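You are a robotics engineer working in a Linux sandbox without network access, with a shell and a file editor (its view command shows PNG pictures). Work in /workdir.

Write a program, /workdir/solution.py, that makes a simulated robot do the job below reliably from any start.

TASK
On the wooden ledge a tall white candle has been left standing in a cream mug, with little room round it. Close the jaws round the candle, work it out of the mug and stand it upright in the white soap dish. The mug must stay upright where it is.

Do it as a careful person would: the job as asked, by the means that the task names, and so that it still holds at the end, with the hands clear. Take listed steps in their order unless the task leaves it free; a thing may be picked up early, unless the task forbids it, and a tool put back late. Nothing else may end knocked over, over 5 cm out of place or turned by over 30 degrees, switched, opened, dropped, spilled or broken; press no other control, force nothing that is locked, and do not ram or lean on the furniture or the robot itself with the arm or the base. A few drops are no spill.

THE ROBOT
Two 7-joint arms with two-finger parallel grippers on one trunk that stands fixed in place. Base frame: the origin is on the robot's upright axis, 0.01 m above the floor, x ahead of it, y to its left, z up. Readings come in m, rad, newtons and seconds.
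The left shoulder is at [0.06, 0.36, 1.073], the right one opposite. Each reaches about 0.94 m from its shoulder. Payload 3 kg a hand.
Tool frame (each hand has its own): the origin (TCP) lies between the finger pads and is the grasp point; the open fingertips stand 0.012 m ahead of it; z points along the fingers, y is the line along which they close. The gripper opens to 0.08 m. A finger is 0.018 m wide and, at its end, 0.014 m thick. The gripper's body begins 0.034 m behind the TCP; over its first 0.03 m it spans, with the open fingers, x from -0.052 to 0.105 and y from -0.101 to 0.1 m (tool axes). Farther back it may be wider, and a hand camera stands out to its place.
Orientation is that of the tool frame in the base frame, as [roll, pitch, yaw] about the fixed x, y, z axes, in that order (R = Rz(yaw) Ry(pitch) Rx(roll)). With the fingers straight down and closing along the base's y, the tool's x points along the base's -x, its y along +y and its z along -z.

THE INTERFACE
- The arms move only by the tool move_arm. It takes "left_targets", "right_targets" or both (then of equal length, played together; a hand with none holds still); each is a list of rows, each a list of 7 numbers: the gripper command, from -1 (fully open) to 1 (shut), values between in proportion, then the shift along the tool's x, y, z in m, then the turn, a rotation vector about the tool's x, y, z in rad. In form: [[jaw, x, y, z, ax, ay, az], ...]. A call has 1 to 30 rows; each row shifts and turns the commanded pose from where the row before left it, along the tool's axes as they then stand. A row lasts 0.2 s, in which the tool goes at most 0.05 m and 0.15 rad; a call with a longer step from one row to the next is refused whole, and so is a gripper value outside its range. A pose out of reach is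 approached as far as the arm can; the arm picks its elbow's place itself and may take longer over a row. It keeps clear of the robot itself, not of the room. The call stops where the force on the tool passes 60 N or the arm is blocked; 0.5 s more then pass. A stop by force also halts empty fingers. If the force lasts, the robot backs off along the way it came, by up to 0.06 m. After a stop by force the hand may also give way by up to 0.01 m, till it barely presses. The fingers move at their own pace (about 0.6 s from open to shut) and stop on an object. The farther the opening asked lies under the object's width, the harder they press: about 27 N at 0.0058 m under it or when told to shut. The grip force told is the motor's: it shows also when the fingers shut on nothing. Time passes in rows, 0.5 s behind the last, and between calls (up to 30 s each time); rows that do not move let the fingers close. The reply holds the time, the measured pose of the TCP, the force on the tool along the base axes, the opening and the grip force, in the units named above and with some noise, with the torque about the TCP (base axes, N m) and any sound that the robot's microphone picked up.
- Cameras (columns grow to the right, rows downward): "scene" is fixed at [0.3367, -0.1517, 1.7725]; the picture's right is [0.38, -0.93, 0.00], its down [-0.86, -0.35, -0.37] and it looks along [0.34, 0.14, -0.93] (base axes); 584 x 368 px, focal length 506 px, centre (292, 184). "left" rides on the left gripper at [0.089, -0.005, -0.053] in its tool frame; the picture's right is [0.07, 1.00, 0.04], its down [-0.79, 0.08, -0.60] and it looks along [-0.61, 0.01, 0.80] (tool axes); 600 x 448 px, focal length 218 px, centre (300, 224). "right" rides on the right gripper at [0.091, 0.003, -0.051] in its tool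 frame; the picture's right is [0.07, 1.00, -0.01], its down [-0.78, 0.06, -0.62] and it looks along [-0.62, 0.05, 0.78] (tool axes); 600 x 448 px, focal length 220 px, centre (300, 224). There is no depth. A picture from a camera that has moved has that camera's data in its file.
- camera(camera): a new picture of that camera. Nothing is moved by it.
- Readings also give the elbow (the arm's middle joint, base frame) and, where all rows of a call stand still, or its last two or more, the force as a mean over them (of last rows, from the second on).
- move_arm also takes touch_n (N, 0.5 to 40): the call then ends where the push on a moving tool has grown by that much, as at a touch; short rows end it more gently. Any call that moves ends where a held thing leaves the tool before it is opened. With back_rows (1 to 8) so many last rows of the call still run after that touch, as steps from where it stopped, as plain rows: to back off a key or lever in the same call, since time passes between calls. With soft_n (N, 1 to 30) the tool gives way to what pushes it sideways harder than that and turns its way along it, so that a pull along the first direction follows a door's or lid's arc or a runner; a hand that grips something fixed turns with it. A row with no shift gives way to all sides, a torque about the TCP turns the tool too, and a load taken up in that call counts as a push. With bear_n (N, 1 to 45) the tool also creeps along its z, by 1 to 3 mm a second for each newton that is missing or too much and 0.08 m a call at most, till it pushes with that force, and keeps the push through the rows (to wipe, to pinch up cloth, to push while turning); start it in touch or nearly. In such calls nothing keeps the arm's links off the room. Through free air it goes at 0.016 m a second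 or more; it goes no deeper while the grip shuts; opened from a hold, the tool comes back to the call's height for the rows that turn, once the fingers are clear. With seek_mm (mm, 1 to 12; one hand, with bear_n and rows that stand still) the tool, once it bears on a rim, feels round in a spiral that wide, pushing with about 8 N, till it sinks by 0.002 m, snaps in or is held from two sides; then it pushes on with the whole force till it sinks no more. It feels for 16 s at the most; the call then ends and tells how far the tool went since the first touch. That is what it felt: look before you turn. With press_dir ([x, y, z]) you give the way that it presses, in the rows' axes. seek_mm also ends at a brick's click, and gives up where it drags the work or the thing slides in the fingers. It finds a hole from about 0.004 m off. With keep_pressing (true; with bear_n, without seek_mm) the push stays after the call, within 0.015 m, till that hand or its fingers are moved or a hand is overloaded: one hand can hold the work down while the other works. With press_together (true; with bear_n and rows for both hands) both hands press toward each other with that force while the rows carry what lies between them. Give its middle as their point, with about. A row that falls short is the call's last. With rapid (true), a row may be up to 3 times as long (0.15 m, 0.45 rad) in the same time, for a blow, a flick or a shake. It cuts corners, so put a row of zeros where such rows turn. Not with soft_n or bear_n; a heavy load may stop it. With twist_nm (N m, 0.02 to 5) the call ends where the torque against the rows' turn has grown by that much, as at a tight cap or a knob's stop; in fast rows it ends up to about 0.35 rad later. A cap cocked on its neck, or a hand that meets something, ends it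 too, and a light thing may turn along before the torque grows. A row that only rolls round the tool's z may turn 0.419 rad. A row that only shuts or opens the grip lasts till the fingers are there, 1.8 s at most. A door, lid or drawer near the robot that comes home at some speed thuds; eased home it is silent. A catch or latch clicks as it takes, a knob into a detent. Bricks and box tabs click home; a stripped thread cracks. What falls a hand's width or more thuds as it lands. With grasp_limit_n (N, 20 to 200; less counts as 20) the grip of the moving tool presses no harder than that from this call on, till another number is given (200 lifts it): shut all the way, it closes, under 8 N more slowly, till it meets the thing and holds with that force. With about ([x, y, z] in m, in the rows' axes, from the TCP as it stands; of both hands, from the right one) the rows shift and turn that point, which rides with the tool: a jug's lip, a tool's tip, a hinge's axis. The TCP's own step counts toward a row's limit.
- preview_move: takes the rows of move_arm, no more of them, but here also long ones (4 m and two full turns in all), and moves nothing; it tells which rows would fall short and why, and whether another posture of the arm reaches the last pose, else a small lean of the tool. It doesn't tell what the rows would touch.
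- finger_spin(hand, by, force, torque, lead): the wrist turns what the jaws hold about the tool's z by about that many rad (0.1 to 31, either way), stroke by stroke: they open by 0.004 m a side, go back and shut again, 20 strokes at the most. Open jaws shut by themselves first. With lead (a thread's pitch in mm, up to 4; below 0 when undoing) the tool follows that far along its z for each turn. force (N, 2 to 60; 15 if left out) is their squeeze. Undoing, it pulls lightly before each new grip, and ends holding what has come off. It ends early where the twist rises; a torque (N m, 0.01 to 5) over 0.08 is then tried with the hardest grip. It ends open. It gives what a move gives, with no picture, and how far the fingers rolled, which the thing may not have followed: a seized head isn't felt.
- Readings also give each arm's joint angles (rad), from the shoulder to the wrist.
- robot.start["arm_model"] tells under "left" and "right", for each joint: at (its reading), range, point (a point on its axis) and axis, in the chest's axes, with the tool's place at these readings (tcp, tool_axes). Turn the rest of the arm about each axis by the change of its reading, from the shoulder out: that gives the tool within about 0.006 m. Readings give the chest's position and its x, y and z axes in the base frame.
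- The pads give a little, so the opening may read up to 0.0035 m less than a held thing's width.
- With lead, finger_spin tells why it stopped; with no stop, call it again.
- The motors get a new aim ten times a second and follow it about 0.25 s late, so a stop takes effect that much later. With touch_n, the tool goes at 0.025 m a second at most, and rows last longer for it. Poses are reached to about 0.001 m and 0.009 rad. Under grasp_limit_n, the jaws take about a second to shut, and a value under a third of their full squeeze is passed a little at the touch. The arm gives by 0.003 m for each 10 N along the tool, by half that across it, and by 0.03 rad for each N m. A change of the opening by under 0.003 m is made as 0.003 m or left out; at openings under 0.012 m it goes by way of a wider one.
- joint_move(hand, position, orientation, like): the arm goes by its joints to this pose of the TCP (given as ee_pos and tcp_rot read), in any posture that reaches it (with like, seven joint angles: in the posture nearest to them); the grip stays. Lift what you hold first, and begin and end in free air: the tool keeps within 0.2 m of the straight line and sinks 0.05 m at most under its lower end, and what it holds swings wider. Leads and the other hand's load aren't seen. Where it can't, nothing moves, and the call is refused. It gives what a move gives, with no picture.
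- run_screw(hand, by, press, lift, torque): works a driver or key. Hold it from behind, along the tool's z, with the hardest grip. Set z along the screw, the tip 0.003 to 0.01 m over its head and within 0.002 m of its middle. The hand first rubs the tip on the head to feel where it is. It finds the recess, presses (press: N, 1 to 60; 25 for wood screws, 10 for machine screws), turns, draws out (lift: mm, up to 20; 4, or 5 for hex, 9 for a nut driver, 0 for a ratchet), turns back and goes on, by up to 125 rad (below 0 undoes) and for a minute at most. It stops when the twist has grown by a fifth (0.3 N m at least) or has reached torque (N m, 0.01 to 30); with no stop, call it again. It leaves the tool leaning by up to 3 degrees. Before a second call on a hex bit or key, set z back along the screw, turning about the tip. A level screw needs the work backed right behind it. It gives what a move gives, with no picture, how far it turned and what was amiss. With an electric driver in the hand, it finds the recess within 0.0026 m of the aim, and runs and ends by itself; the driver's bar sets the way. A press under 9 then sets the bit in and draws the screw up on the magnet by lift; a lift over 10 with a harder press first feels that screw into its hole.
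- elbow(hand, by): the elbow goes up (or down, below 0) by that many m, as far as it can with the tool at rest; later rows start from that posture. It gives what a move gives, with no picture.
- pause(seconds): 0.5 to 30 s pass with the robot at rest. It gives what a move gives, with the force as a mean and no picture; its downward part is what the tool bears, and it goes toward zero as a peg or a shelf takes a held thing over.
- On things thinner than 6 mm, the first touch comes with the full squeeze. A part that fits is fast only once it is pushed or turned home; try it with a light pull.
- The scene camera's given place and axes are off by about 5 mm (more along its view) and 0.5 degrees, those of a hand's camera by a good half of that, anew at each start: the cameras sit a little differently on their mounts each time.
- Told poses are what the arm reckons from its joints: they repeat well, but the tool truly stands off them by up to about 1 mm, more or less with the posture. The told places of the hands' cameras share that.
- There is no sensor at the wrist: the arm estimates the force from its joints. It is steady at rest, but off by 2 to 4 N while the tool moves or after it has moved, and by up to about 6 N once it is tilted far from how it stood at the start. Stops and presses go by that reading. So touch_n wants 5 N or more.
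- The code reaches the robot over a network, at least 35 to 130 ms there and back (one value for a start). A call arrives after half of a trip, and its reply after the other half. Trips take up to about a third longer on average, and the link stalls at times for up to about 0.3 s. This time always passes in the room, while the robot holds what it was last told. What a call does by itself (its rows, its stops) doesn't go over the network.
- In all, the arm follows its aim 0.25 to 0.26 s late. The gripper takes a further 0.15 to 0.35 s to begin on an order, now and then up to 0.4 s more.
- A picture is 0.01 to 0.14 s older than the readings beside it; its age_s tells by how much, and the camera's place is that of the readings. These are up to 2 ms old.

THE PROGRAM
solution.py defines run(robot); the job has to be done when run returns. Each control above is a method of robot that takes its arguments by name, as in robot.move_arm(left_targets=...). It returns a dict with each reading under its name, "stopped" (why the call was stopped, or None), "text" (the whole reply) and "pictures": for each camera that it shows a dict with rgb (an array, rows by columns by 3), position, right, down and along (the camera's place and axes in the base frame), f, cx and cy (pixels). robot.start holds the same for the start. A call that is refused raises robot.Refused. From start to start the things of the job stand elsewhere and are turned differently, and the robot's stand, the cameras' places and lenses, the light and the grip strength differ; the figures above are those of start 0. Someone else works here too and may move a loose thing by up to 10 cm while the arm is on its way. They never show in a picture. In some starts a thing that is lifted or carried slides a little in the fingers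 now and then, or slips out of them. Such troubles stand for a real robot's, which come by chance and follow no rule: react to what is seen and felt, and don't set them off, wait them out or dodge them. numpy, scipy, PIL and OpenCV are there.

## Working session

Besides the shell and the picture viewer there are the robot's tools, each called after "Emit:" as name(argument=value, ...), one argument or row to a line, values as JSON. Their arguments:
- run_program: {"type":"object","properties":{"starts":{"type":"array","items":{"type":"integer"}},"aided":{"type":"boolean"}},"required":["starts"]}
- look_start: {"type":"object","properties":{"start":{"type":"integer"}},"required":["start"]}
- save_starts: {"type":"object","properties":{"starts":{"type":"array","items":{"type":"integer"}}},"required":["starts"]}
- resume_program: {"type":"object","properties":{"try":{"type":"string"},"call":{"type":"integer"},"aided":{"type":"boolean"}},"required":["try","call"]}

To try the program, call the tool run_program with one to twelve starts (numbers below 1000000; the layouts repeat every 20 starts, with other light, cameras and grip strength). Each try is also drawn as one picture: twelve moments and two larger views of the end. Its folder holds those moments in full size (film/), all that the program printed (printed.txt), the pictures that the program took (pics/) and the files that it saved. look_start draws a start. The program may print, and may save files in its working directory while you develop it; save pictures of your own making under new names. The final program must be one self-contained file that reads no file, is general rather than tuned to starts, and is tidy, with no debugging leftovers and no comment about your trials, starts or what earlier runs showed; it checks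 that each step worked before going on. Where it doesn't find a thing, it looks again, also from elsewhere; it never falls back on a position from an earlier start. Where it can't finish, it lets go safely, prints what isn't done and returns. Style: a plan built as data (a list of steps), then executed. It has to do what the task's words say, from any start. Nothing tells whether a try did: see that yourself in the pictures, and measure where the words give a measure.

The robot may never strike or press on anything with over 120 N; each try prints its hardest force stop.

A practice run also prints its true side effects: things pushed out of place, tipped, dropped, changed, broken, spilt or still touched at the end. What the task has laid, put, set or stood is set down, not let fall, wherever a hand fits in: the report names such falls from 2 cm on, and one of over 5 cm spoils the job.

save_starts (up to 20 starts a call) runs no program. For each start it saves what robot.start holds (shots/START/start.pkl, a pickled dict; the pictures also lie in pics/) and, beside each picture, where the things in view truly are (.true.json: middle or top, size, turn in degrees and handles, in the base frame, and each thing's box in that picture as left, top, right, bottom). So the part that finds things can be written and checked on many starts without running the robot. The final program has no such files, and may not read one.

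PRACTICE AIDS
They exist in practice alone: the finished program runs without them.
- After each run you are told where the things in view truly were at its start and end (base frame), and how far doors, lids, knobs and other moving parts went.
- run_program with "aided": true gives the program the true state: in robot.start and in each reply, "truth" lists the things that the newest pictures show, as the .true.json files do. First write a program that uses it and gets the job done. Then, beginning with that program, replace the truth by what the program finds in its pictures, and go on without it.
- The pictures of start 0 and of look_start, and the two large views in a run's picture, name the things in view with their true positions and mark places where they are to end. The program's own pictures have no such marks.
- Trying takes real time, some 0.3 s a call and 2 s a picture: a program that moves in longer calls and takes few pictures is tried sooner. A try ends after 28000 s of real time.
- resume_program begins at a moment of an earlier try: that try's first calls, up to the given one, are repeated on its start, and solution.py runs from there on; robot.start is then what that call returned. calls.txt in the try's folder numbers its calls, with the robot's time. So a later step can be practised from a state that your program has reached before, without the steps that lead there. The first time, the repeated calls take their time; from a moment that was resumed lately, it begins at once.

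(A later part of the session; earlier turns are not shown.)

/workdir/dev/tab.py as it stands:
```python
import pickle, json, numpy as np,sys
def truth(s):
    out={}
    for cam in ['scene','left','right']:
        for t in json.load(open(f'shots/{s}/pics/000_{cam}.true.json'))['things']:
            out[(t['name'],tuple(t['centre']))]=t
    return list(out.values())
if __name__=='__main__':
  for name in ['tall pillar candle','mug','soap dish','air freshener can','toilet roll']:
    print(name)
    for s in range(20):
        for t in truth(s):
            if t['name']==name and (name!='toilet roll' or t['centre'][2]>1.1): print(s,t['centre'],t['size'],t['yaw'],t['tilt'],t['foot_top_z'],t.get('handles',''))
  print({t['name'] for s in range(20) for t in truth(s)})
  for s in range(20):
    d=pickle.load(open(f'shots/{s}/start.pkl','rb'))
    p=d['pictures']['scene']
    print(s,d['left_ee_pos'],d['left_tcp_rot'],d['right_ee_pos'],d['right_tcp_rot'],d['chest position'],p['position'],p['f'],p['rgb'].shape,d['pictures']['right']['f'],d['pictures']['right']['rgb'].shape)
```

```bash
cd /workdir && cat > dev/kin.py <<'E'
import pickle, numpy as np, sys
from scipy.spatial.transform import Rotation as Rot
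from scipy.optimize import least_squares
sys.path.insert(0,'dev')
from tab import truth
def fk(m,q):
    R=np.eye(3);t=np.zeros(3);pts=[]
    for i in range(7):
        p=np.array(m['point'][i]);a=np.array(m['axis'][i]);a=a/np.linalg.norm(a)
        pts.append(R@p+t)
        Ri=Rot.from_rotvec(a*(q[i]-m['at'][i])).as_matrix()
        t=t+R@(p-Ri@p);R=R@Ri
    off=np.array([0,0,1.073])
    return R@np.array(m['tcp'])+t+off,R@np.array(m['tool_axes']).T,np.array(pts)+off
def ik(m,p,R,q0):
    lo,hi=np.array(m['range']).T
    def f(q):
        a,B,_=fk(m,q)
        return np.r_[(a-p)*10,Rot.from_matrix(B@R.T).as_rotvec()*3,0.05*((q-(lo+hi)/2)/(hi-lo)*2)**3]
    r=least_squares(f,np.clip(q0,lo+1e-3,hi-1e-3),bounds=(lo,hi))
    return r.x,np.linalg.norm(r.fun[:6])
def side(yaw,pitch=0):
    z=np.array([np.cos(yaw)*np.cos(pitch),np.sin(yaw)*np.cos(pitch),-np.sin(pitch)])
    y=np.array([np.sin(yaw),-np.cos(yaw),0]);return np.c_[np.cross(y,z),y,z]
if __name__=='__main__':
  np.set_printoptions(precision=2,suppress=True,linewidth=200)
  for s in [0,2,3,11,18,4]:
    d=pickle.load(open(f'shots/{s}/start.pkl','rb'));m=d['arm_model']['right']
    T={t['name']:t for t in truth(s)}
    for n in ['tall pillar candle','soap dish']:
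        c=T[n]['centre']
        q,e=ik(m,np.array([c[0],c[1],1.22]),np.diag([-1,1,-1.]),m['at']);print(s,n,'topdown',round(e,3))
        for yaw in [0,20,40]:
          for q5 in [0,-2,2]:
            q0=np.array(m['at']);q0[6]=-2.5;q0[5]=0;q0[4]=q5
            q,e=ik(m,np.array([c[0],c[1],1.08]),side(np.radians(yaw)),q0)
            P=fk(m,q)[2]
            print('   ',yaw,q,round(e,3),'elbow',P[3],'wrist',P[5])
E
python3 dev/kin.py
```

```text
0 tall pillar candle topdown 0.0
    0 [ 1.76  1.36 -1.37  2.14  0.57 -0.44 -2.26] 0.002 elbow [ 0.08 -0.04  1.12] wrist [ 0.46 -0.09  1.02]
    0 [ 1.56  0.45 -1.02  2.04 -2.21  0.7  -0.34] 0.0 elbow [ 0.13 -0.18  1.34] wrist [ 0.46 -0.05  1.16]
    0 [ 1.76  1.36 -1.37  2.14  0.57 -0.44 -2.26] 0.002 elbow [ 0.08 -0.04  1.12] wrist [ 0.46 -0.09  1.02]
    20 [ 1.73  1.5  -1.56  2.14  0.   -0.58 -1.64] 0.623 elbow [ 0.09 -0.04  1.09] wrist [ 0.48 -0.11  1.08]
    20 [ 0.91  0.23 -0.38  2.1  -2.85  0.74 -0.13] 0.002 elbow [ 0.17 -0.26  1.36] wrist [ 0.47 -0.1   1.17]
    20 [ 1.73  1.5  -1.56  2.14  0.   -0.58 -1.64] 0.623 elbow [ 0.09 -0.04  1.09] wrist [ 0.48 -0.11  1.08]
    40 [-0.61  0.94  1.17  2.09 -0.46 -0.58 -3.65] 0.7 elbow [ 0.33 -0.45  1.23] wrist [ 0.52 -0.16  1.05]
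    40 [-0.83  1.73  1.63  1.99 -2.86  0.46 -1.98] 0.218 elbow [ 0.33 -0.54  1.03] wrist [ 0.56 -0.22  1.07]
    40 [-0.61  0.94  1.17  2.09 -0.46 -0.58 -3.65] 0.7 elbow [ 0.33 -0.45  1.23] wrist [ 0.52 -0.16  1.05]
0 soap dish topdown 0.0
    0 [ 1.73  1.53 -1.57  2.39  0.01 -0.58 -1.61] 0.27 elbow [ 0.09 -0.04  1.09] wrist [ 0.45 -0.2   1.08]
    0 [ 1.14  0.1  -0.72  2.29 -2.56  0.86 -0.33] 0.001 elbow [ 0.15 -0.3   1.38] wrist [ 0.45 -0.17  1.16]
    0 [ 1.73  1.53 -1.57  2.39  0.01 -0.58 -1.61] 0.27 elbow [ 0.09 -0.04  1.09] wrist [ 0.45 -0.2   1.08]
    20 [-0.68  0.33  1.05  2.32 -0.   -0.58 -3.43] 1.158 elbow [ 0.21 -0.39  1.36] wrist [ 0.47 -0.22  1.11]
    20 [-1.16  1.54  1.64  2.3  -2.86  0.79 -1.74] 0.41 elbow [ 0.26 -0.62  1.09] wrist [ 0.5  -0.3   1.11]
    20 [-0.68  0.33  1.05  2.32 -0.   -0.58 -3.42] 1.158 elbow [ 0.21 -0.39  1.36] wrist [ 0.47 -0.22  1.11]
    40 [-0.99  1.06  1.27  2.28 -0.7  -0.58 -3.65] 0.458 elbow [ 0.28 -0.56  1.21] wrist [ 0.5  -0.28  1.02]
    40 [-0.99  1.06  1.27  2.28 -0.7  -0.58 -3.65] 0.458 elbow [ 0.28 -0.56  1.21] wrist [ 0.5  -0.28  1.02]
    40 [-0.99  1.06  1.27  2.28 -0.7  -0.58 -3.65] 0.458 elbow [ 0.28 -0.56  1.21] wrist [ 0.5  -0.28  1.02]
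2 tall pillar candle topdown 0.756
    0 [ 1.27  1.27 -0.94  1.19  1.58 -0.5  -3.65] 0.125 elbow [ 0.22 -0.08  1.12] wrist [0.55 0.09 1.  ]
    0 [ 1.3   0.86 -0.96  1.47 -1.85  0.44 -0.51] 0.0 elbow [ 0.2  -0.12  1.24] wrist [0.56 0.02 1.16]
    0 [ 1.27  1.27 -0.94  1.19  1.58 -0.5  -3.65] 0.125 elbow [ 0.22 -0.08  1.12] wrist [0.55 0.09 1.  ]
    20 [ 1.37  1.51 -1.52  1.62  0.02 -0.58 -1.67] 0.077 elbow [ 0.2  -0.07  1.09] wrist [ 0.6  -0.08  1.07]
    20 [ 0.98  0.65 -0.52  1.51 -2.72  0.5  -0.07] 0.002 elbow [ 0.23 -0.18  1.28] wrist [ 0.57 -0.01  1.17]
    20 [ 1.37  1.51 -1.52  1.62  0.02 -0.58 -1.67] 0.077 elbow [ 0.2  -0.07  1.09] wrist [ 0.6  -0.08  1.07]
    40 [-0.1   1.09  0.92  1.52 -0.36 -0.58 -3.65] 0.288 elbow [ 0.37 -0.33  1.17] wrist [ 0.6  -0.05  1.02]
    40 [-0.1   1.09  0.92  1.52 -0.36 -0.58 -3.65] 0.288 elbow [ 0.37 -0.33  1.17] wrist [ 0.6  -0.05  1.02]
    40 [-0.1   1.09  0.92  1.52 -0.36 -0.58 -3.65] 0.288 elbow [ 0.37 -0.33  1.17] wrist [ 0.6  -0.05  1.02]
2 soap dish topdown 0.001
    0 [ 1.48  1.53 -1.56  2.13  0.01 -0.58 -1.62] 0.269 elbow [ 0.17 -0.05  1.09] wrist [ 0.53 -0.22  1.08]
    0 [ 1.13  0.36 -0.84  2.03 -2.63  0.69 -0.13] 0.001 elbow [ 0.19 -0.24  1.35] wrist [ 0.53 -0.17  1.17]
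    0 [ 1.48  1.53 -1.56  2.13  0.01 -0.58 -1.62] 0.269 elbow [ 0.17 -0.05  1.09] wrist [ 0.53 -0.22  1.08]
    20 [-0.69  0.76  1.07  2.05 -0.19 -0.58 -3.65] 0.907 elbow [ 0.3  -0.46  1.28] wrist [ 0.55 -0.25  1.07]
    20 [-1.04  1.73  1.66  2.02 -2.86  0.63 -1.97] 0.344 elbow [ 0.29 -0.59  1.03] wrist [ 0.57 -0.32  1.08]
    20 [-0.69  0.76  1.07  2.05 -0.19 -0.58 -3.65] 0.907 elbow [ 0.3  -0.46  1.28] wrist [ 0.55 -0.25  1.07]
    40 [-0.85  1.14  1.2   2.05 -0.72 -0.58 -3.65] 0.147 elbow [ 0.32 -0.53  1.18] wrist [ 0.56 -0.27  1.01]
    40 [-0.85  1.14  1.2   2.05 -0.72 -0.58 -3.65] 0.147 elbow [ 0.32 -0.53  1.18] wrist [ 0.56 -0.27  1.01]
    40 [-0.85  1.14  1.2   2.05 -0.72 -0.58 -3.65] 0.147 elbow [ 0.32 -0.53  1.18] wrist [ 0.56 -0.27  1.01]
3 tall pillar candle topdown 0.0
    0 [ 1.57  1.53 -1.56  2.17  0.02 -0.58 -1.63] 0.081 elbow [ 0.14 -0.04  1.09] wrist [ 0.5  -0.19  1.07]
    0 [ 1.33  0.41 -0.95  2.04 -2.49  0.68 -0.18] 0.001 elbow [ 0.17 -0.21  1.34] wrist [ 0.51 -0.13  1.17]
    0 [ 1.57  1.53 -1.56  2.17  0.02 -0.58 -1.63] 0.081 elbow [ 0.14 -0.04  1.09] wrist [ 0.5  -0.19  1.07]
    20 [ 1.46  0.94 -1.29  2.07  0.   -0.58 -2.25] 0.997 elbow [ 0.17 -0.1   1.24] wrist [ 0.53 -0.17  1.09]
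    20 [-0.74  0.51  1.21  2.07 -2.86  0.72 -0.68] 0.392 elbow [ 0.24 -0.42  1.33] wrist [ 0.53 -0.21  1.17]
    20 [ 1.46  0.94 -1.29  2.07  0.   -0.58 -2.25] 0.997 elbow [ 0.17 -0.1   1.24] wrist [ 0.53 -0.17  1.09]
    40 [-0.78  1.09  1.19  2.06 -0.65 -0.58 -3.65] 0.346 elbow [ 0.32 -0.51  1.19] wrist [ 0.55 -0.24  1.02]
    40 [-0.78  1.09  1.19  2.06 -0.65 -0.58 -3.65] 0.346 elbow [ 0.32 -0.51  1.19] wrist [ 0.55 -0.24  1.02]
    40 [-0.78  1.09  1.19  2.06 -0.65 -0.58 -3.65] 0.346 elbow [ 0.32 -0.51  1.19] wrist [ 0.55 -0.24  1.02]
3 soap dish topdown 0.0
    0 [-1.45  0.71  1.35  2.37 -0.25 -0.58 -3.65] 1.06 elbow [ 0.17 -0.57  1.3 ] wrist [ 0.47 -0.44  1.09]
    0 [-1.63  1.73  1.64  2.31 -2.86  0.68 -1.94] 0.338 elbow [ 0.12 -0.68  1.03] wrist [ 0.47 -0.51  1.08]
    0 [-1.45  0.71  1.35  2.37 -0.25 -0.58 -3.65] 1.06 elbow [ 0.17 -0.57  1.3 ] wrist [ 0.47 -0.44  1.09]
    20 [-1.46  1.1   1.27  2.32 -0.78 -0.58 -3.65] 0.293 elbow [ 0.17 -0.64  1.19] wrist [ 0.48 -0.47  1.02]
    20 [-1.46  1.1   1.27  2.32 -0.78 -0.58 -3.65] 0.293 elbow [ 0.17 -0.64  1.19] wrist [ 0.48 -0.47  1.02]
    20 [-1.46  1.1   1.27  2.32 -0.78 -0.58 -3.65] 0.293 elbow [ 0.17 -0.64  1.19] wrist [ 0.48 -0.47  1.02]
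    40 [-1.41  1.3   1.27  1.88 -2.1  -0.46 -2.49] 0.002 elbow [ 0.19 -0.65  1.13] wrist [ 0.56 -0.59  1.01]
    40 [ 1.73 -1.32 -1.86  1.88 -2.13 -0.45 -2.46] 0.002 elbow [ 0.19 -0.65  1.13] wrist [ 0.56 -0.59  1.01]
    40 [-1.41  1.3   1.27  1.88 -2.1  -0.46 -2.49] 0.002 elbow [ 0.19 -0.65  1.13] wrist [ 0.56 -0.59  1.01]
11 tall pillar candle topdown 0.893
    0 [ 1.35  1.28 -0.91  1.16  1.57 -0.55 -3.65] 0.508 elbow [ 0.19 -0.06  1.12] wrist [0.5  0.15 0.99]
    0 [ 1.31  0.87 -0.8   1.37 -1.63  0.58 -0.78] 0.0 elbow [ 0.19 -0.11  1.23] wrist [0.51 0.1  1.14]
    0 [ 1.35  1.28 -0.91  1.16  1.57 -0.55 -3.65] 0.508 elbow [ 0.19 -0.06  1.12] wrist [0.5  0.15 0.99]
    20 [ 1.45  1.36 -1.24  1.5   0.47 -0.45 -2.34] 0.001 elbow [ 0.18 -0.06  1.11] wrist [0.55 0.03 1.02]
    20 [ 1.28  0.84 -0.82  1.37 -2.37  0.37 -0.14] 0.001 elbow [ 0.2  -0.12  1.24] wrist [0.53 0.08 1.17]
    20 [ 1.45  1.36 -1.24  1.5   0.47 -0.45 -2.34] 0.001 elbow [ 0.18 -0.06  1.11] wrist [0.55 0.03 1.02]
    40 [ 0.25  1.03  0.68  1.36 -0.08 -0.58 -3.65] 0.384 elbow [ 0.34 -0.23  1.18] wrist [0.56 0.06 1.03]
    40 [-0.23  1.73  1.72  1.37 -2.86  0.42 -2.04] 0.289 elbow [ 0.38 -0.35  1.04] wrist [ 0.62 -0.04  1.06]
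    40 [ 0.25  1.03  0.68  1.36 -0.08 -0.58 -3.65] 0.384 elbow [ 0.34 -0.23  1.18] wrist [0.56 0.06 1.03]
11 soap dish topdown 0.0
    0 [ 1.52  1.52 -1.57  2.24  0.   -0.58 -1.63] 0.514 elbow [ 0.16 -0.05  1.09] wrist [ 0.5  -0.24  1.08]
    0 [ 1.01  0.21 -0.75  2.18 -2.75  0.76 -0.15] 0.001 elbow [ 0.17 -0.28  1.37] wrist [ 0.51 -0.22  1.17]
    0 [ 1.52  1.52 -1.57  2.24  0.   -0.58 -1.63] 0.514 elbow [ 0.16 -0.05  1.09] wrist [ 0.5  -0.24  1.08]
    20 [-0.95  0.83  1.2   2.18 -0.34 -0.58 -3.65] 0.89 elbow [ 0.27 -0.52  1.27] wrist [ 0.53 -0.3   1.07]
    20 [-1.19  1.73  1.64  2.12 -2.86  0.58 -1.96] 0.294 elbow [ 0.25 -0.62  1.03] wrist [ 0.55 -0.37  1.07]
    20 [-0.95  0.83  1.2   2.18 -0.34 -0.58 -3.65] 0.89 elbow [ 0.27 -0.52  1.27] wrist [ 0.53 -0.3   1.07]
    40 [-1.01  1.15  1.23  2.17 -0.78 -0.58 -3.65] 0.094 elbow [ 0.29 -0.57  1.18] wrist [ 0.53 -0.32  1.01]
    40 [-1.01  1.15  1.23  2.17 -0.78 -0.58 -3.65] 0.094 elbow [ 0.29 -0.57  1.18] wrist [ 0.53 -0.32  1.01]
    40 [-1.01  1.15  1.23  2.17 -0.78 -0.58 -3.65] 0.094 elbow [ 0.29 -0.57  1.18] wrist [ 0.53 -0.32  1.01]
18 tall pillar candle topdown 0.04
    0 [-1.54 -1.37  1.75  2.07  0.38 -0.51 -2.11] 0.002 elbow [ 0.13 -0.05  1.12] wrist [ 0.51 -0.13  1.04]
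    0 [ 1.44  0.56 -1.04  1.93 -2.32  0.6  -0.21] 0.001 elbow [ 0.16 -0.17  1.32] wrist [ 0.51 -0.07  1.17]
    0 [ 1.59  1.34 -1.37  2.06  0.43 -0.51 -2.18] 0.002 elbow [ 0.13 -0.05  1.13] wrist [ 0.51 -0.13  1.03]
    20 [ 1.56  1.46 -1.53  2.    0.   -0.58 -1.7 ] 0.748 elbow [ 0.15 -0.05  1.11] wrist [ 0.53 -0.14  1.08]
    20 [ 0.76  0.3  -0.31  1.98 -2.86  0.69 -0.13] 0.193 elbow [ 0.2  -0.26  1.35] wrist [ 0.52 -0.12  1.17]
    20 [ 1.56  1.46 -1.53  2.    0.   -0.58 -1.7 ] 0.748 elbow [ 0.15 -0.05  1.11] wrist [ 0.53 -0.14  1.08]
    40 [-0.62  1.05  1.15  1.98 -0.56 -0.58 -3.65] 0.451 elbow [ 0.34 -0.47  1.2 ] wrist [ 0.55 -0.19  1.03]
    40 [-0.62  1.05  1.15  1.98 -0.56 -0.58 -3.65] 0.451 elbow [ 0.34 -0.47  1.2 ] wrist [ 0.55 -0.19  1.03]
    40 [-0.62  1.05  1.15  1.98 -0.56 -0.58 -3.65] 0.451 elbow [ 0.34 -0.47  1.2 ] wrist [ 0.55 -0.19  1.03]
18 soap dish topdown 0.0
    0 [-1.48 -1.4   1.56  2.56  0.   -0.58 -1.74] 1.085 elbow [ 0.11 -0.04  1.13] wrist [ 0.42 -0.29  1.09]
    0 [ 0.25 -0.11 -0.12  2.51 -2.86  0.84 -0.2 ] 0.235 elbow [ 0.11 -0.36  1.4 ] wrist [ 0.42 -0.31  1.17]
    0 [-1.48 -1.4   1.56  2.56  0.   -0.58 -1.74] 1.085 elbow [ 0.11 -0.04  1.13] wrist [ 0.42 -0.29  1.09]
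    20 [ 1.66 -0.96 -1.77  2.5  -0.65 -0.58 -3.65] 0.737 elbow [ 0.16 -0.62  1.24] wrist [ 0.44 -0.42  1.05]
    20 [ 1.66 -0.96 -1.77  2.5  -0.65 -0.58 -3.65] 0.737 elbow [ 0.16 -0.62  1.24] wrist [ 0.44 -0.42  1.05]
    20 [ 1.66 -0.96 -1.77  2.5  -0.65 -0.58 -3.65] 0.737 elbow [ 0.16 -0.62  1.24] wrist [ 0.44 -0.42  1.05]
    40 [ 1.72 -1.15 -1.88  2.42 -1.09 -0.55 -3.49] 0.004 elbow [ 0.18 -0.64  1.18] wrist [ 0.46 -0.43  1.  ]
    40 [ 1.72 -1.15 -1.88  2.42 -1.09 -0.55 -3.49] 0.004 elbow [ 0.18 -0.64  1.18] wrist [ 0.46 -0.43  1.  ]
    40 [ 1.72 -1.15 -1.88  2.42 -1.09 -0.55 -3.49] 0.004 elbow [ 0.18 -0.64  1.18] wrist [ 0.46 -0.43  1.  ]
4 tall pillar candle topdown 0.455
    0 [ 1.45  1.38 -1.33  1.79  0.59 -0.41 -2.34] 0.001 elbow [ 0.18 -0.06  1.11] wrist [ 0.56 -0.09  1.02]
    0 [ 1.32  0.76 -1.02  1.66 -2.2   0.45 -0.21] 0.001 elbow [ 0.19 -0.14  1.27] wrist [ 0.56 -0.05  1.17]
    0 [ 1.45  1.38 -1.33  1.79  0.59 -0.41 -2.34] 0.001 elbow [ 0.18 -0.06  1.11] wrist [ 0.56 -0.09  1.02]
    20 [ 1.37  1.48 -1.51  1.75  0.   -0.58 -1.68] 0.519 elbow [ 0.2  -0.07  1.1 ] wrist [ 0.59 -0.13  1.08]
    20 [ 0.75  0.47 -0.32  1.73 -2.86  0.6  -0.09] 0.144 elbow [ 0.23 -0.23  1.32] wrist [ 0.57 -0.09  1.17]
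    20 [ 1.37  1.48 -1.51  1.75  0.   -0.58 -1.68] 0.519 elbow [ 0.2  -0.07  1.1 ] wrist [ 0.59 -0.13  1.08]
    40 [-0.42  1.11  1.06  1.74 -0.52 -0.58 -3.65] 0.261 elbow [ 0.36 -0.42  1.18] wrist [ 0.6  -0.14  1.02]
    40 [-0.63  1.73  1.65  1.56 -2.86  0.23 -2.01] 0.07 elbow [ 0.36 -0.48  1.03] wrist [ 0.66 -0.22  1.05]
    40 [-0.42  1.11  1.06  1.74 -0.52 -0.58 -3.65] 0.261 elbow [ 0.36 -0.42  1.18] wrist [ 0.6  -0.14  1.02]
4 soap dish topdown 0.158
    0 [ 1.1   1.38 -1.47  1.92  0.   -0.58 -1.79] 0.795 elbow [ 0.27 -0.12  1.12] wrist [ 0.6  -0.33  1.08]
    0 [ 0.14  0.33 -0.06  1.91 -2.86  0.67 -0.2 ] 0.294 elbow [ 0.24 -0.34  1.35] wrist [ 0.59 -0.31  1.17]
    0 [ 1.1   1.38 -1.47  1.92  0.   -0.58 -1.79] 0.795 elbow [ 0.27 -0.12  1.12] wrist [ 0.6  -0.33  1.08]
    20 [-0.96  1.1   1.14  1.91 -0.6  -0.58 -3.65] 0.307 elbow [ 0.29 -0.56  1.19] wrist [ 0.6  -0.38  1.02]
    20 [-0.96  1.1   1.14  1.91 -0.6  -0.58 -3.65] 0.307 elbow [ 0.29 -0.56  1.19] wrist [ 0.6  -0.38  1.02]
    20 [-0.96  1.1   1.14  1.91 -0.6  -0.58 -3.65] 0.307 elbow [ 0.29 -0.56  1.19] wrist [ 0.6  -0.38  1.02]
    40 [-0.97  1.33  1.19  1.47 -2.   -0.45 -2.47] 0.002 elbow [ 0.3  -0.57  1.12] wrist [ 0.67 -0.5   1.01]
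    40 [-0.97  1.33  1.19  1.47 -2.   -0.45 -2.47] 0.002 elbow [ 0.3  -0.57  1.12] wrist [ 0.67 -0.5   1.01]
    40 [-0.97  1.33  1.19  1.47 -2.   -0.45 -2.47] 0.002 elbow [ 0.3  -0.57  1.12] wrist [ 0.67 -0.5   1.01]
```

```bash
cd /workdir && cat > dev/kin2.py <<'E'
from kin import *
np.set_printoptions(precision=2,suppress=True,linewidth=200)
for s in [0,2,3,11,18,4]:
    d=pickle.load(open(f'shots/{s}/start.pkl','rb'));m=d['arm_model']['right']
    T={t['name']:t for t in truth(s)}
    for n in ['tall pillar candle','soap dish']:
        c=T[n]['centre'];az=np.degrees(np.arctan2(c[1]+.36,c[0]-.06))
        print(s,n,c,round(az))
        for dy in [-5,5,15,25]:
          for back in [0,0.15]:
            q0=np.array([0,0.3,0.3,2,2.5,0.7,-1.3])
            R=side(np.radians(az+dy))
            q,e=ik(m,np.array([c[0],c[1],1.08])-back*R[:,2],R,q0)
            P=fk(m,q)[2]
            print('   ',dy,back,q,round(e,3),'elbow',P[3],'wrist',P[5])
E
PYTHONPATH=dev python3 dev/kin2.py
```

```text
0 tall pillar candle [0.664, -0.021, 1.018] 29
    -5 0 [-0.83  1.73  1.55  2.13  2.86  0.87 -1.53] 0.472 elbow [ 0.33 -0.53  1.02] wrist [ 0.51 -0.19  1.03]
    -5 0.15 [-0.83 -1.73  1.53  2.56  2.86  0.68  1.93] 0.305 elbow [-0.09 -0.07  1.03] wrist [ 0.3  -0.08  1.08]
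    5 0 [0.15 0.22 0.33 2.09 2.86 0.73 0.14] 0.196 elbow [ 0.2  -0.31  1.36] wrist [ 0.5  -0.14  1.17]
    5 0.15 [ 0.55 -0.2  -0.13  2.61  2.86  0.85  0.16] 0.127 elbow [ 0.08 -0.36  1.4 ] wrist [ 0.37 -0.22  1.17]
    15 0 [-0.41  0.35  0.92  2.07  2.68  0.69  0.08] 0.001 elbow [ 0.23 -0.36  1.35] wrist [ 0.51 -0.16  1.17]
    15 0.15 [ 1.28 -0.26 -0.95  2.56  2.56  0.83  0.18] 0.001 elbow [ 0.11 -0.41  1.39] wrist [ 0.4  -0.26  1.17]
    25 0 [-0.67  0.58  1.2   2.02  2.33  0.58  0.13] 0.001 elbow [ 0.26 -0.42  1.32] wrist [ 0.53 -0.18  1.17]
    25 0.15 [-1.4   0.71  1.71  2.43  2.16  0.55  0.11] 0.001 elbow [ 0.17 -0.54  1.32] wrist [ 0.45 -0.31  1.17]
0 soap dish [0.658, -0.145, 0.931] 20
    -5 0 [-1.14  1.73  1.51  2.34  2.86  0.94 -1.55] 0.471 elbow [ 0.26 -0.61  1.02] wrist [ 0.48 -0.28  1.03]
    -5 0.15 [-1.53  1.73  1.4   2.84  2.86  1.06 -1.62] 0.4 elbow [ 0.15 -0.67  1.01] wrist [ 0.33 -0.32  1.03]
    5 0 [-0.11  0.06  0.4   2.3   2.86  0.79  0.17] 0.203 elbow [ 0.16 -0.34  1.38] wrist [ 0.47 -0.24  1.17]
    5 0.15 [-2.41  0.42  2.63  2.77  2.86  0.81 -0.01] 0.107 elbow [ 0.04 -0.43  1.39] wrist [ 0.34 -0.31  1.17]
    15 0 [-0.88  0.18  1.18  2.29  2.69  0.79  0.16] 0.001 elbow [ 0.17 -0.38  1.38] wrist [ 0.48 -0.25  1.17]
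    15 0.15 [-1.84  0.78  1.94  2.67  2.59  0.57 -0.28] 0.001 elbow [ 0.08 -0.57  1.32] wrist [ 0.38 -0.37  1.16]
    25 0 [-1.1   0.47  1.39  2.23  2.37  0.67  0.14] 0.001 elbow [ 0.2  -0.46  1.35] wrist [ 0.5  -0.28  1.17]
    25 0.15 [ 1.29 -0.72 -1.24  2.61  2.13  0.58  0.15] 0.001 elbow [ 0.08 -0.56  1.33] wrist [ 0.4  -0.39  1.17]
2 tall pillar candle [0.762, 0.065, 1.023] 31
    -5 0 [-0.42  1.73  1.65  1.55  2.86  0.65 -1.52] 0.416 elbow [ 0.38 -0.41  1.03] wrist [ 0.62 -0.1   1.04]
    -5 0.15 [-0.83  1.73  1.53  2.22  2.86  0.93 -1.54] 0.474 elbow [ 0.33 -0.53  1.02] wrist [ 0.48 -0.17  1.03]
    5 0 [0.29 0.6  0.3  1.51 2.86 0.52 0.08] 0.127 elbow [ 0.29 -0.27  1.29] wrist [ 0.6  -0.06  1.17]
    5 0.15 [-0.01  0.18  0.51  2.17  2.86  0.75  0.12] 0.147 elbow [ 0.19 -0.32  1.37] wrist [ 0.48 -0.15  1.17]
    15 0 [-0.05  0.73  0.73  1.49  2.57  0.44  0.05] 0.001 elbow [ 0.32 -0.32  1.27] wrist [ 0.62 -0.08  1.17]
    15 0.15 [-0.62  0.38  1.09  2.12  2.57  0.69  0.1 ] 0.001 elbow [ 0.23 -0.39  1.35] wrist [ 0.51 -0.19  1.17]
    25 0 [-0.22  0.88  1.01  1.46  2.09  0.36  0.27] 0.001 elbow [ 0.34 -0.35  1.24] wrist [ 0.63 -0.09  1.16]
    25 0.15 [-0.8   0.68  1.29  2.02  2.13  0.53  0.21] 0.0 elbow [ 0.27 -0.46  1.3 ] wrist [ 0.55 -0.22  1.17]
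2 soap dish [0.735, -0.162, 0.933] 16
    -5 0 [-1.02  1.73  1.56  2.09  2.86  0.85 -1.53] 0.471 elbow [ 0.29 -0.58  1.02] wrist [ 0.55 -0.29  1.04]
    -5 0.15 [-1.39  1.73  1.46  2.62  2.86  1.04 -1.59] 0.444 elbow [ 0.2  -0.65  1.01] wrist [ 0.4  -0.32  1.03]
    5 0 [-0.08  0.25  0.34  2.05  2.86  0.72  0.13] 0.193 elbow [ 0.22 -0.35  1.36] wrist [ 0.55 -0.25  1.17]
    5 0.15 [ 0.34 -0.17 -0.14  2.57  2.86  0.85  0.16] 0.132 elbow [ 0.09 -0.36  1.4 ] wrist [ 0.4  -0.29  1.17]
    15 0 [-0.6   0.38  0.88  2.03  2.67  0.68  0.08] 0.001 elbow [ 0.23 -0.4   1.35] wrist [ 0.55 -0.26  1.17]
    15 0.15 [ 1.22 -0.27 -1.1   2.52  2.57  0.81  0.16] 0.001 elbow [ 0.11 -0.43  1.39] wrist [ 0.42 -0.34  1.17]
    25 0 [-0.85  0.6   1.17  1.98  2.32  0.56  0.13] 0.001 elbow [ 0.25 -0.46  1.32] wrist [ 0.57 -0.29  1.17]
    25 0.15 [ 1.54 -0.61 -1.46  2.41  2.16  0.62  0.17] 0.001 elbow [ 0.14 -0.54  1.34] wrist [ 0.46 -0.39  1.17]
3 tall pillar candle [0.713, -0.113, 1.038] 21
    -5 0 [-0.96  1.73  1.55  2.11  2.86  0.86 -1.53] 0.471 elbow [ 0.31 -0.57  1.02] wrist [ 0.54 -0.25  1.04]
    -5 0.15 [-1.33  1.73  1.45  2.64  2.86  1.04 -1.59] 0.44 elbow [ 0.21 -0.64  1.01] wrist [ 0.39 -0.29  1.03]
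    5 0 [-0.02  0.24  0.35  2.07  2.86  0.72  0.13] 0.194 elbow [ 0.21 -0.33  1.36] wrist [ 0.53 -0.21  1.17]
    5 0.15 [-2.12  0.24  2.38  2.58  2.86  0.82  0.03] 0.132 elbow [ 0.1  -0.4   1.39] wrist [ 0.4  -0.28  1.17]
    15 0 [-0.54  0.37  0.9   2.05  2.67  0.68  0.08] 0.001 elbow [ 0.23 -0.39  1.35] wrist [ 0.54 -0.23  1.17]
    15 0.15 [-1.6   0.56  1.8   2.5   2.58  0.66 -0.12] 0.001 elbow [ 0.14 -0.52  1.35] wrist [ 0.43 -0.33  1.17]
    25 0 [-0.79  0.59  1.19  2.    2.33  0.57  0.13] 0.001 elbow [ 0.26 -0.45  1.32] wrist [ 0.56 -0.25  1.17]
    25 0.15 [-1.53  0.7   1.69  2.42  2.16  0.55  0.11] 0.001 elbow [ 0.15 -0.55  1.32] wrist [ 0.46 -0.36  1.17]
3 soap dish [0.68, -0.412, 0.946] -5
    -5 0 [ 1.46  1.73 -1.64  2.31  2.86  0.67  1.94] 0.335 elbow [ 0.18 -0.06  1.03] wrist [ 0.49 -0.28  1.08]
    -5 0.15 [-1.2  -1.73  1.56  2.77  2.86  0.66  1.92] 0.274 elbow [ 0.02 -0.04  1.02] wrist [ 0.34 -0.26  1.08]
    5 0 [-1.08  0.04  0.94  2.35  2.86  0.8   0.16] 0.202 elbow [ 0.15 -0.38  1.39] wrist [ 0.47 -0.42  1.17]
    5 0.15 [-0.2  -0.42  0.03  2.82  2.86  0.85  0.2 ] 0.093 elbow [ 0.01 -0.35  1.4 ] wrist [ 0.32 -0.41  1.17]
    15 0 [-0.9   0.04  0.75  2.35  2.7   0.85  0.27] 0.001 elbow [ 0.15 -0.38  1.39] wrist [ 0.47 -0.43  1.16]
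    15 0.15 [ 0.63 -0.6  -0.96  2.74  2.53  0.69 -0.03] 0.001 elbow [-0.01 -0.5   1.36] wrist [ 0.33 -0.48  1.17]
    25 0 [-1.27  0.12  1.08  2.33  2.41  0.89  0.39] 0.001 elbow [ 0.15 -0.41  1.38] wrist [ 0.47 -0.45  1.16]
    25 0.15 [ 0.82 -0.78 -1.22  2.64  2.12  0.54  0.13] 0.001 elbow [-0.02 -0.56  1.32] wrist [ 0.34 -0.52  1.17]
11 tall pillar candle [0.72, 0.159, 1.03] 38
    -5 0 [-0.23  1.73  1.67  1.44  2.86  0.6  -1.52] 0.396 elbow [ 0.38 -0.35  1.03] wrist [ 0.6  -0.03  1.05]
    -5 0.15 [ 2.04  1.73 -1.65  2.05  2.86  0.58  1.97] 0.305 elbow [-0.01 -0.04  1.03] wrist [0.37 0.04 1.08]
    5 0 [0.42 0.67 0.3  1.4  2.86 0.47 0.06] 0.106 elbow [ 0.29 -0.23  1.27] wrist [0.57 0.01 1.17]
    5 0.15 [0.18 0.23 0.44 2.1  2.86 0.73 0.11] 0.144 elbow [ 0.2  -0.3   1.36] wrist [ 0.46 -0.09  1.17]
    15 0 [0.1  0.8  0.74 1.37 2.52 0.39 0.06] 0.001 elbow [ 0.32 -0.28  1.25] wrist [ 0.59 -0.    1.17]
    15 0.15 [-0.41  0.43  1.02  2.04  2.57  0.66  0.09] 0.001 elbow [ 0.24 -0.36  1.34] wrist [ 0.5  -0.12  1.17]
    25 0 [-0.03  0.92  0.98  1.36  2.02  0.34  0.34] 0.0 elbow [ 0.34 -0.3   1.23] wrist [ 0.6  -0.01  1.16]
    25 0.15 [-0.6   0.71  1.24  1.95  2.12  0.5   0.22] 0.0 elbow [ 0.29 -0.42  1.3 ] wrist [ 0.54 -0.15  1.17]
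11 soap dish [0.712, -0.21, 0.935] 13
    -5 0 [-1.17  1.73  1.53  2.22  2.86  0.9  -1.54] 0.473 elbow [ 0.26 -0.62  1.02] wrist [ 0.52 -0.33  1.03]
    -5 0.15 [-1.05 -1.73  1.54  2.63  2.86  0.68  1.92] 0.297 elbow [-0.03 -0.05  1.03] wrist [ 0.34 -0.17  1.08]
    5 0 [-0.21  0.16  0.4   2.18  2.86  0.76  0.14] 0.2 elbow [ 0.19 -0.35  1.37] wrist [ 0.52 -0.28  1.17]
    5 0.15 [ 0.18 -0.27 -0.04  2.68  2.86  0.85  0.17] 0.118 elbow [ 0.06 -0.36  1.4 ] wrist [ 0.37 -0.32  1.17]
    15 0 [-0.8   0.29  1.    2.16  2.68  0.73  0.1 ] 0.001 elbow [ 0.2  -0.41  1.36] wrist [ 0.53 -0.3   1.17]
    15 0.15 [ 1.06 -0.42 -1.04  2.62  2.55  0.76  0.06] 0.001 elbow [ 0.08 -0.47  1.38] wrist [ 0.39 -0.37  1.17]
    25 0 [-1.04  0.52  1.26  2.11  2.35  0.62  0.14] 0.001 elbow [ 0.22 -0.48  1.33] wrist [ 0.54 -0.33  1.17]
    25 0.15 [ 1.31 -0.65 -1.34  2.51  2.15  0.61  0.16] 0.001 elbow [ 0.09 -0.55  1.34] wrist [ 0.42 -0.42  1.17]
18 tall pillar candle [0.713, -0.057, 1.026] 25
    -5 0 [-0.83  1.73  1.57  2.02  2.86  0.83 -1.53] 0.467 elbow [ 0.33 -0.54  1.02] wrist [ 0.55 -0.21  1.04]
    -5 0.15 [-1.2   1.73  1.47  2.57  2.86  1.03 -1.58] 0.45 elbow [ 0.25 -0.62  1.02] wrist [ 0.41 -0.26  1.03]
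    5 0 [0.09 0.3  0.32 1.98 2.86 0.69 0.12] 0.187 elbow [ 0.22 -0.32  1.35] wrist [ 0.54 -0.17  1.17]
    5 0.15 [-1.9   0.18  2.25  2.51  2.86  0.82  0.05] 0.137 elbow [ 0.12 -0.39  1.39] wrist [ 0.41 -0.24  1.17]
    15 0 [-0.39  0.42  0.84  1.96  2.66  0.65  0.07] 0.001 elbow [ 0.25 -0.37  1.34] wrist [ 0.55 -0.19  1.17]
    15 0.15 [-1.44  0.47  1.73  2.44  2.58  0.69 -0.05] 0.001 elbow [ 0.16 -0.48  1.36] wrist [ 0.44 -0.29  1.17]
    25 0 [-0.65  0.64  1.14  1.91  2.3   0.53  0.13] 0.001 elbow [ 0.28 -0.43  1.31] wrist [ 0.57 -0.21  1.17]
    25 0.15 [-1.36  0.65  1.62  2.35  2.16  0.58  0.15] 0.001 elbow [ 0.18 -0.53  1.33] wrist [ 0.47 -0.32  1.17]
18 soap dish [0.633, -0.318, 0.937] 4
    -5 0 [-1.58  1.73  1.47  2.55  2.86  0.99 -1.57] 0.455 elbow [ 0.14 -0.67  1.02] wrist [ 0.42 -0.4   1.03]
    -5 0.15 [-0.85 -1.73  1.59  2.91  2.86  0.62  1.93] 0.241 elbow [-0.08 -0.07  1.02] wrist [ 0.28 -0.22  1.08]
    5 0 [ 0.12 -0.11 -0.11  2.51  2.86  0.84  0.18] 0.197 elbow [ 0.11 -0.36  1.4 ] wrist [ 0.43 -0.36  1.17]
    5 0.15 [-0.05 -0.61  0.04  2.96  2.86  0.81  0.22] 0.06 elbow [-0.05 -0.35  1.38] wrist [ 0.28 -0.36  1.17]
    15 0 [ 1.03 -0.18 -1.03  2.49  2.69  0.83  0.15] 0.001 elbow [ 0.11 -0.41  1.39] wrist [ 0.43 -0.37  1.17]
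    15 0.15 [ 0.67 -0.8  -0.93  2.86  2.51  0.59 -0.1 ] 0.001 elbow [-0.05 -0.53  1.33] wrist [ 0.3  -0.44  1.17]
    25 0 [ 1.39 -0.44 -1.42  2.44  2.38  0.71  0.14] 0.001 elbow [ 0.12 -0.5   1.36] wrist [ 0.45 -0.41  1.17]
    25 0.15 [ 0.81 -0.92 -1.13  2.77  2.06  0.46  0.14] 0.001 elbow [-0.04 -0.58  1.29] wrist [ 0.32 -0.48  1.17]
4 tall pillar candle [0.764, -0.027, 1.032] 25
    -5 0 [-0.66  1.73  1.61  1.76  2.86  0.73 -1.52] 0.444 elbow [ 0.36 -0.49  1.03] wrist [ 0.61 -0.18  1.04]
    -5 0.15 [-1.04  1.73  1.51  2.37  2.86  0.98 -1.56] 0.468 elbow [ 0.29 -0.59  1.02] wrist [ 0.46 -0.23  1.03]
    5 0 [0.15 0.47 0.3  1.73 2.86 0.6  0.09] 0.159 elbow [ 0.27 -0.3   1.32] wrist [ 0.59 -0.14  1.17]
    5 0.15 [-0.6   0.08  0.97  2.32  2.86  0.8   0.13] 0.146 elbow [ 0.16 -0.34  1.38] wrist [ 0.46 -0.21  1.17]
    15 0 [-0.24  0.59  0.75  1.7   2.62  0.54  0.05] 0.001 elbow [ 0.29 -0.36  1.3 ] wrist [ 0.6  -0.16  1.17]
    15 0.15 [-0.98  0.29  1.31  2.27  2.58  0.75  0.13] 0.001 elbow [ 0.19 -0.41  1.37] wrist [ 0.48 -0.25  1.17]
    25 0 [-0.46  0.79  1.06  1.66  2.21  0.43  0.18] 0.001 elbow [ 0.32 -0.41  1.27] wrist [ 0.62 -0.18  1.17]
    25 0.15 [-1.08  0.62  1.4   2.17  2.16  0.58  0.2 ] 0.0 elbow [ 0.22 -0.49  1.32] wrist [ 0.52 -0.29  1.17]
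4 soap dish [0.796, -0.326, 0.938] 3
    -5 0 [-1.17  1.73  1.58  1.95  2.86  0.81 -1.52] 0.462 elbow [ 0.26 -0.62  1.02] wrist [ 0.59 -0.41  1.04]
    -5 0.15 [-2.76  0.09  2.73  2.45  2.86  0.79  0.16] 0.721 elbow [ 0.12 -0.37  1.39] wrist [ 0.44 -0.37  1.18]
    5 0 [-0.29  0.35  0.32  1.91  2.86  0.67  0.11] 0.181 elbow [ 0.24 -0.39  1.34] wrist [ 0.59 -0.36  1.17]
    5 0.15 [ 0.38 -0.08 -0.41  2.46  2.86  0.83  0.16] 0.14 elbow [ 0.12 -0.37  1.39] wrist [ 0.44 -0.37  1.17]
    15 0 [-0.73  0.47  0.8   1.89  2.65  0.62  0.06] 0.001 elbow [ 0.24 -0.44  1.33] wrist [ 0.6  -0.38  1.17]
    15 0.15 [ 1.01 -0.08 -1.12  2.44  2.59  0.88  0.3 ] 0.001 elbow [ 0.13 -0.39  1.39] wrist [ 0.45 -0.41  1.16]
    25 0 [-0.98  0.68  1.11  1.84  2.28  0.51  0.14] 0.001 elbow [ 0.25 -0.51  1.3 ] wrist [ 0.61 -0.41  1.17]
    25 0.15 [-1.    0.04  0.78  2.38  2.28  1.02  0.51] 0.0 elbow [ 0.15 -0.39  1.39] wrist [ 0.46 -0.45  1.16]
```

```bash
cd /workdir && cat > solution.py <<'E'
import numpy as np
from scipy.spatial.transform import Rotation as Rot

def side(yaw, pitch=0.0):
    z = np.array([np.cos(yaw)*np.cos(pitch), np.sin(yaw)*np.cos(pitch), -np.sin(pitch)])
    y = np.array([np.sin(yaw), -np.cos(yaw), 0])
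    return np.c_[np.cross(y, z), y, z]

class Bot:
    def __init__(s, robot):
        s.r = robot; s.last = robot.start; s.jaw = {'left': -1, 'right': -1}
    def pose(s, h):
        return np.array(s.last[h+'_ee_pos']), Rot.from_euler('xyz', s.last[h+'_tcp_rot']).as_matrix()
    def move(s, h, p, R=None, step=0.03, **kw):
        p0, R0 = s.pose(h)
        R = R0 if R is None else R
        rv = Rot.from_matrix(R0.T@R).as_rotvec()
        n = int(max(1, np.ceil(np.linalg.norm(p-p0)/step), np.ceil(np.linalg.norm(rv)/0.12)))
        rows = []
        for i in range(n):
            Ri = R0@Rot.from_rotvec(rv*i/n).as_matrix()
            rows.append([s.jaw[h], *(Ri.T@(p-p0)/n), *(rv/n)])
        for i in range(0, n, 30):
            s.last = s.r.move_arm(**{h+'_targets': np.array(rows[i:i+30]).tolist()}, **kw)
            if s.last['stopped']: break
        print('MOVE', h, np.round(p, 4), s.last['stopped'], list(s.last['pictures']) if s.last.get('pictures') else None); print(s.last['text'])
    def look(s, *cams):
        for c in cams: o = s.r.camera(camera=c)
        return o

def run(robot):
    b = Bot(robot)
    print(robot.start['truth'])
    def tr(o):
        t = o['truth']
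        t = t['things'] if isinstance(t, dict) else t
        return {x['name']: x for x in t}
    T = tr(robot.start)
    pl, Rl = b.pose('left')
    b.move('left', np.array([0.42, pl[1], 1.3]))
    b.move('left', np.array([0.40, 0.25, 1.3]))
    def plan(c):
        az = np.arctan2(c[1]+.36, c[0]-.06)
        return side(az+np.radians(16))
    c = T['tall pillar candle']; R = plan(c['centre'])
    g = np.array([*c['centre'][:2], c['foot_top_z'][1]-0.035])
    p = g-0.16*R[:, 2]+[0, 0, 0.1]
    b.last = robot.joint_move(hand='right', position=p.tolist(), orientation=Rot.from_matrix(R).as_euler('xyz').tolist(), like=[-0.6, 0.35, 1.0, 2.3, 2.6, 0.7, 0.1])
    print(b.last['text'])
    o = b.look('right', 'left', 'scene'); print(o.keys()); T = tr(o)
    c = T['tall pillar candle']; R = plan(c['centre'])
    g = np.array([*c['centre'][:2], c['foot_top_z'][1]-0.035])
    b.move('right', g-0.08*R[:, 2], R); b.look('right', 'scene')
    b.move('right', g-0.004*R[:, 2], R, step=0.01); b.look('right')
    b.jaw['right'] = 1
    b.last = robot.move_arm(right_targets=[[1, 0, 0, 0, 0, 0, 0]]*4); print(b.last['text'])
    p, _ = b.pose('right')
    b.move('right', p+[0, 0, 0.02], R, step=0.005); print(b.look('right', 'left', 'scene')['truth'])
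    print(robot.pause(seconds=1)['text'])
    b.move('right', p+[0, 0, 0.11], R, step=0.01); o = b.look('right', 'left', 'scene'); print(o['truth'])
    T.update(tr(o))
    d = T['soap dish']; R = plan(d['centre'])
    q = np.array([*d['centre'][:2], p[2]])-0.004*R[:, 2]
    b.move('right', q+[0, 0, 0.11], R, step=0.02)
    b.move('right', q+[0, 0, 0.025], R, step=0.02); print(b.look('right', 'left', 'scene')['truth'])
    b.move('right', q+[0, 0, -0.01], R, step=0.003, touch_n=5); print(b.look('right', 'left', 'scene')['truth'])
    b.jaw['right'] = -1
    b.last = robot.move_arm(right_targets=[[-1, 0, 0, 0, 0, 0, 0]]*4); print(b.last['text'])
    b.move('right', b.pose('right')[0]-0.1*R[:, 2], R, step=0.02); print(b.look('right', 'left', 'scene')['truth'])
E
```

```text
(no output)
```

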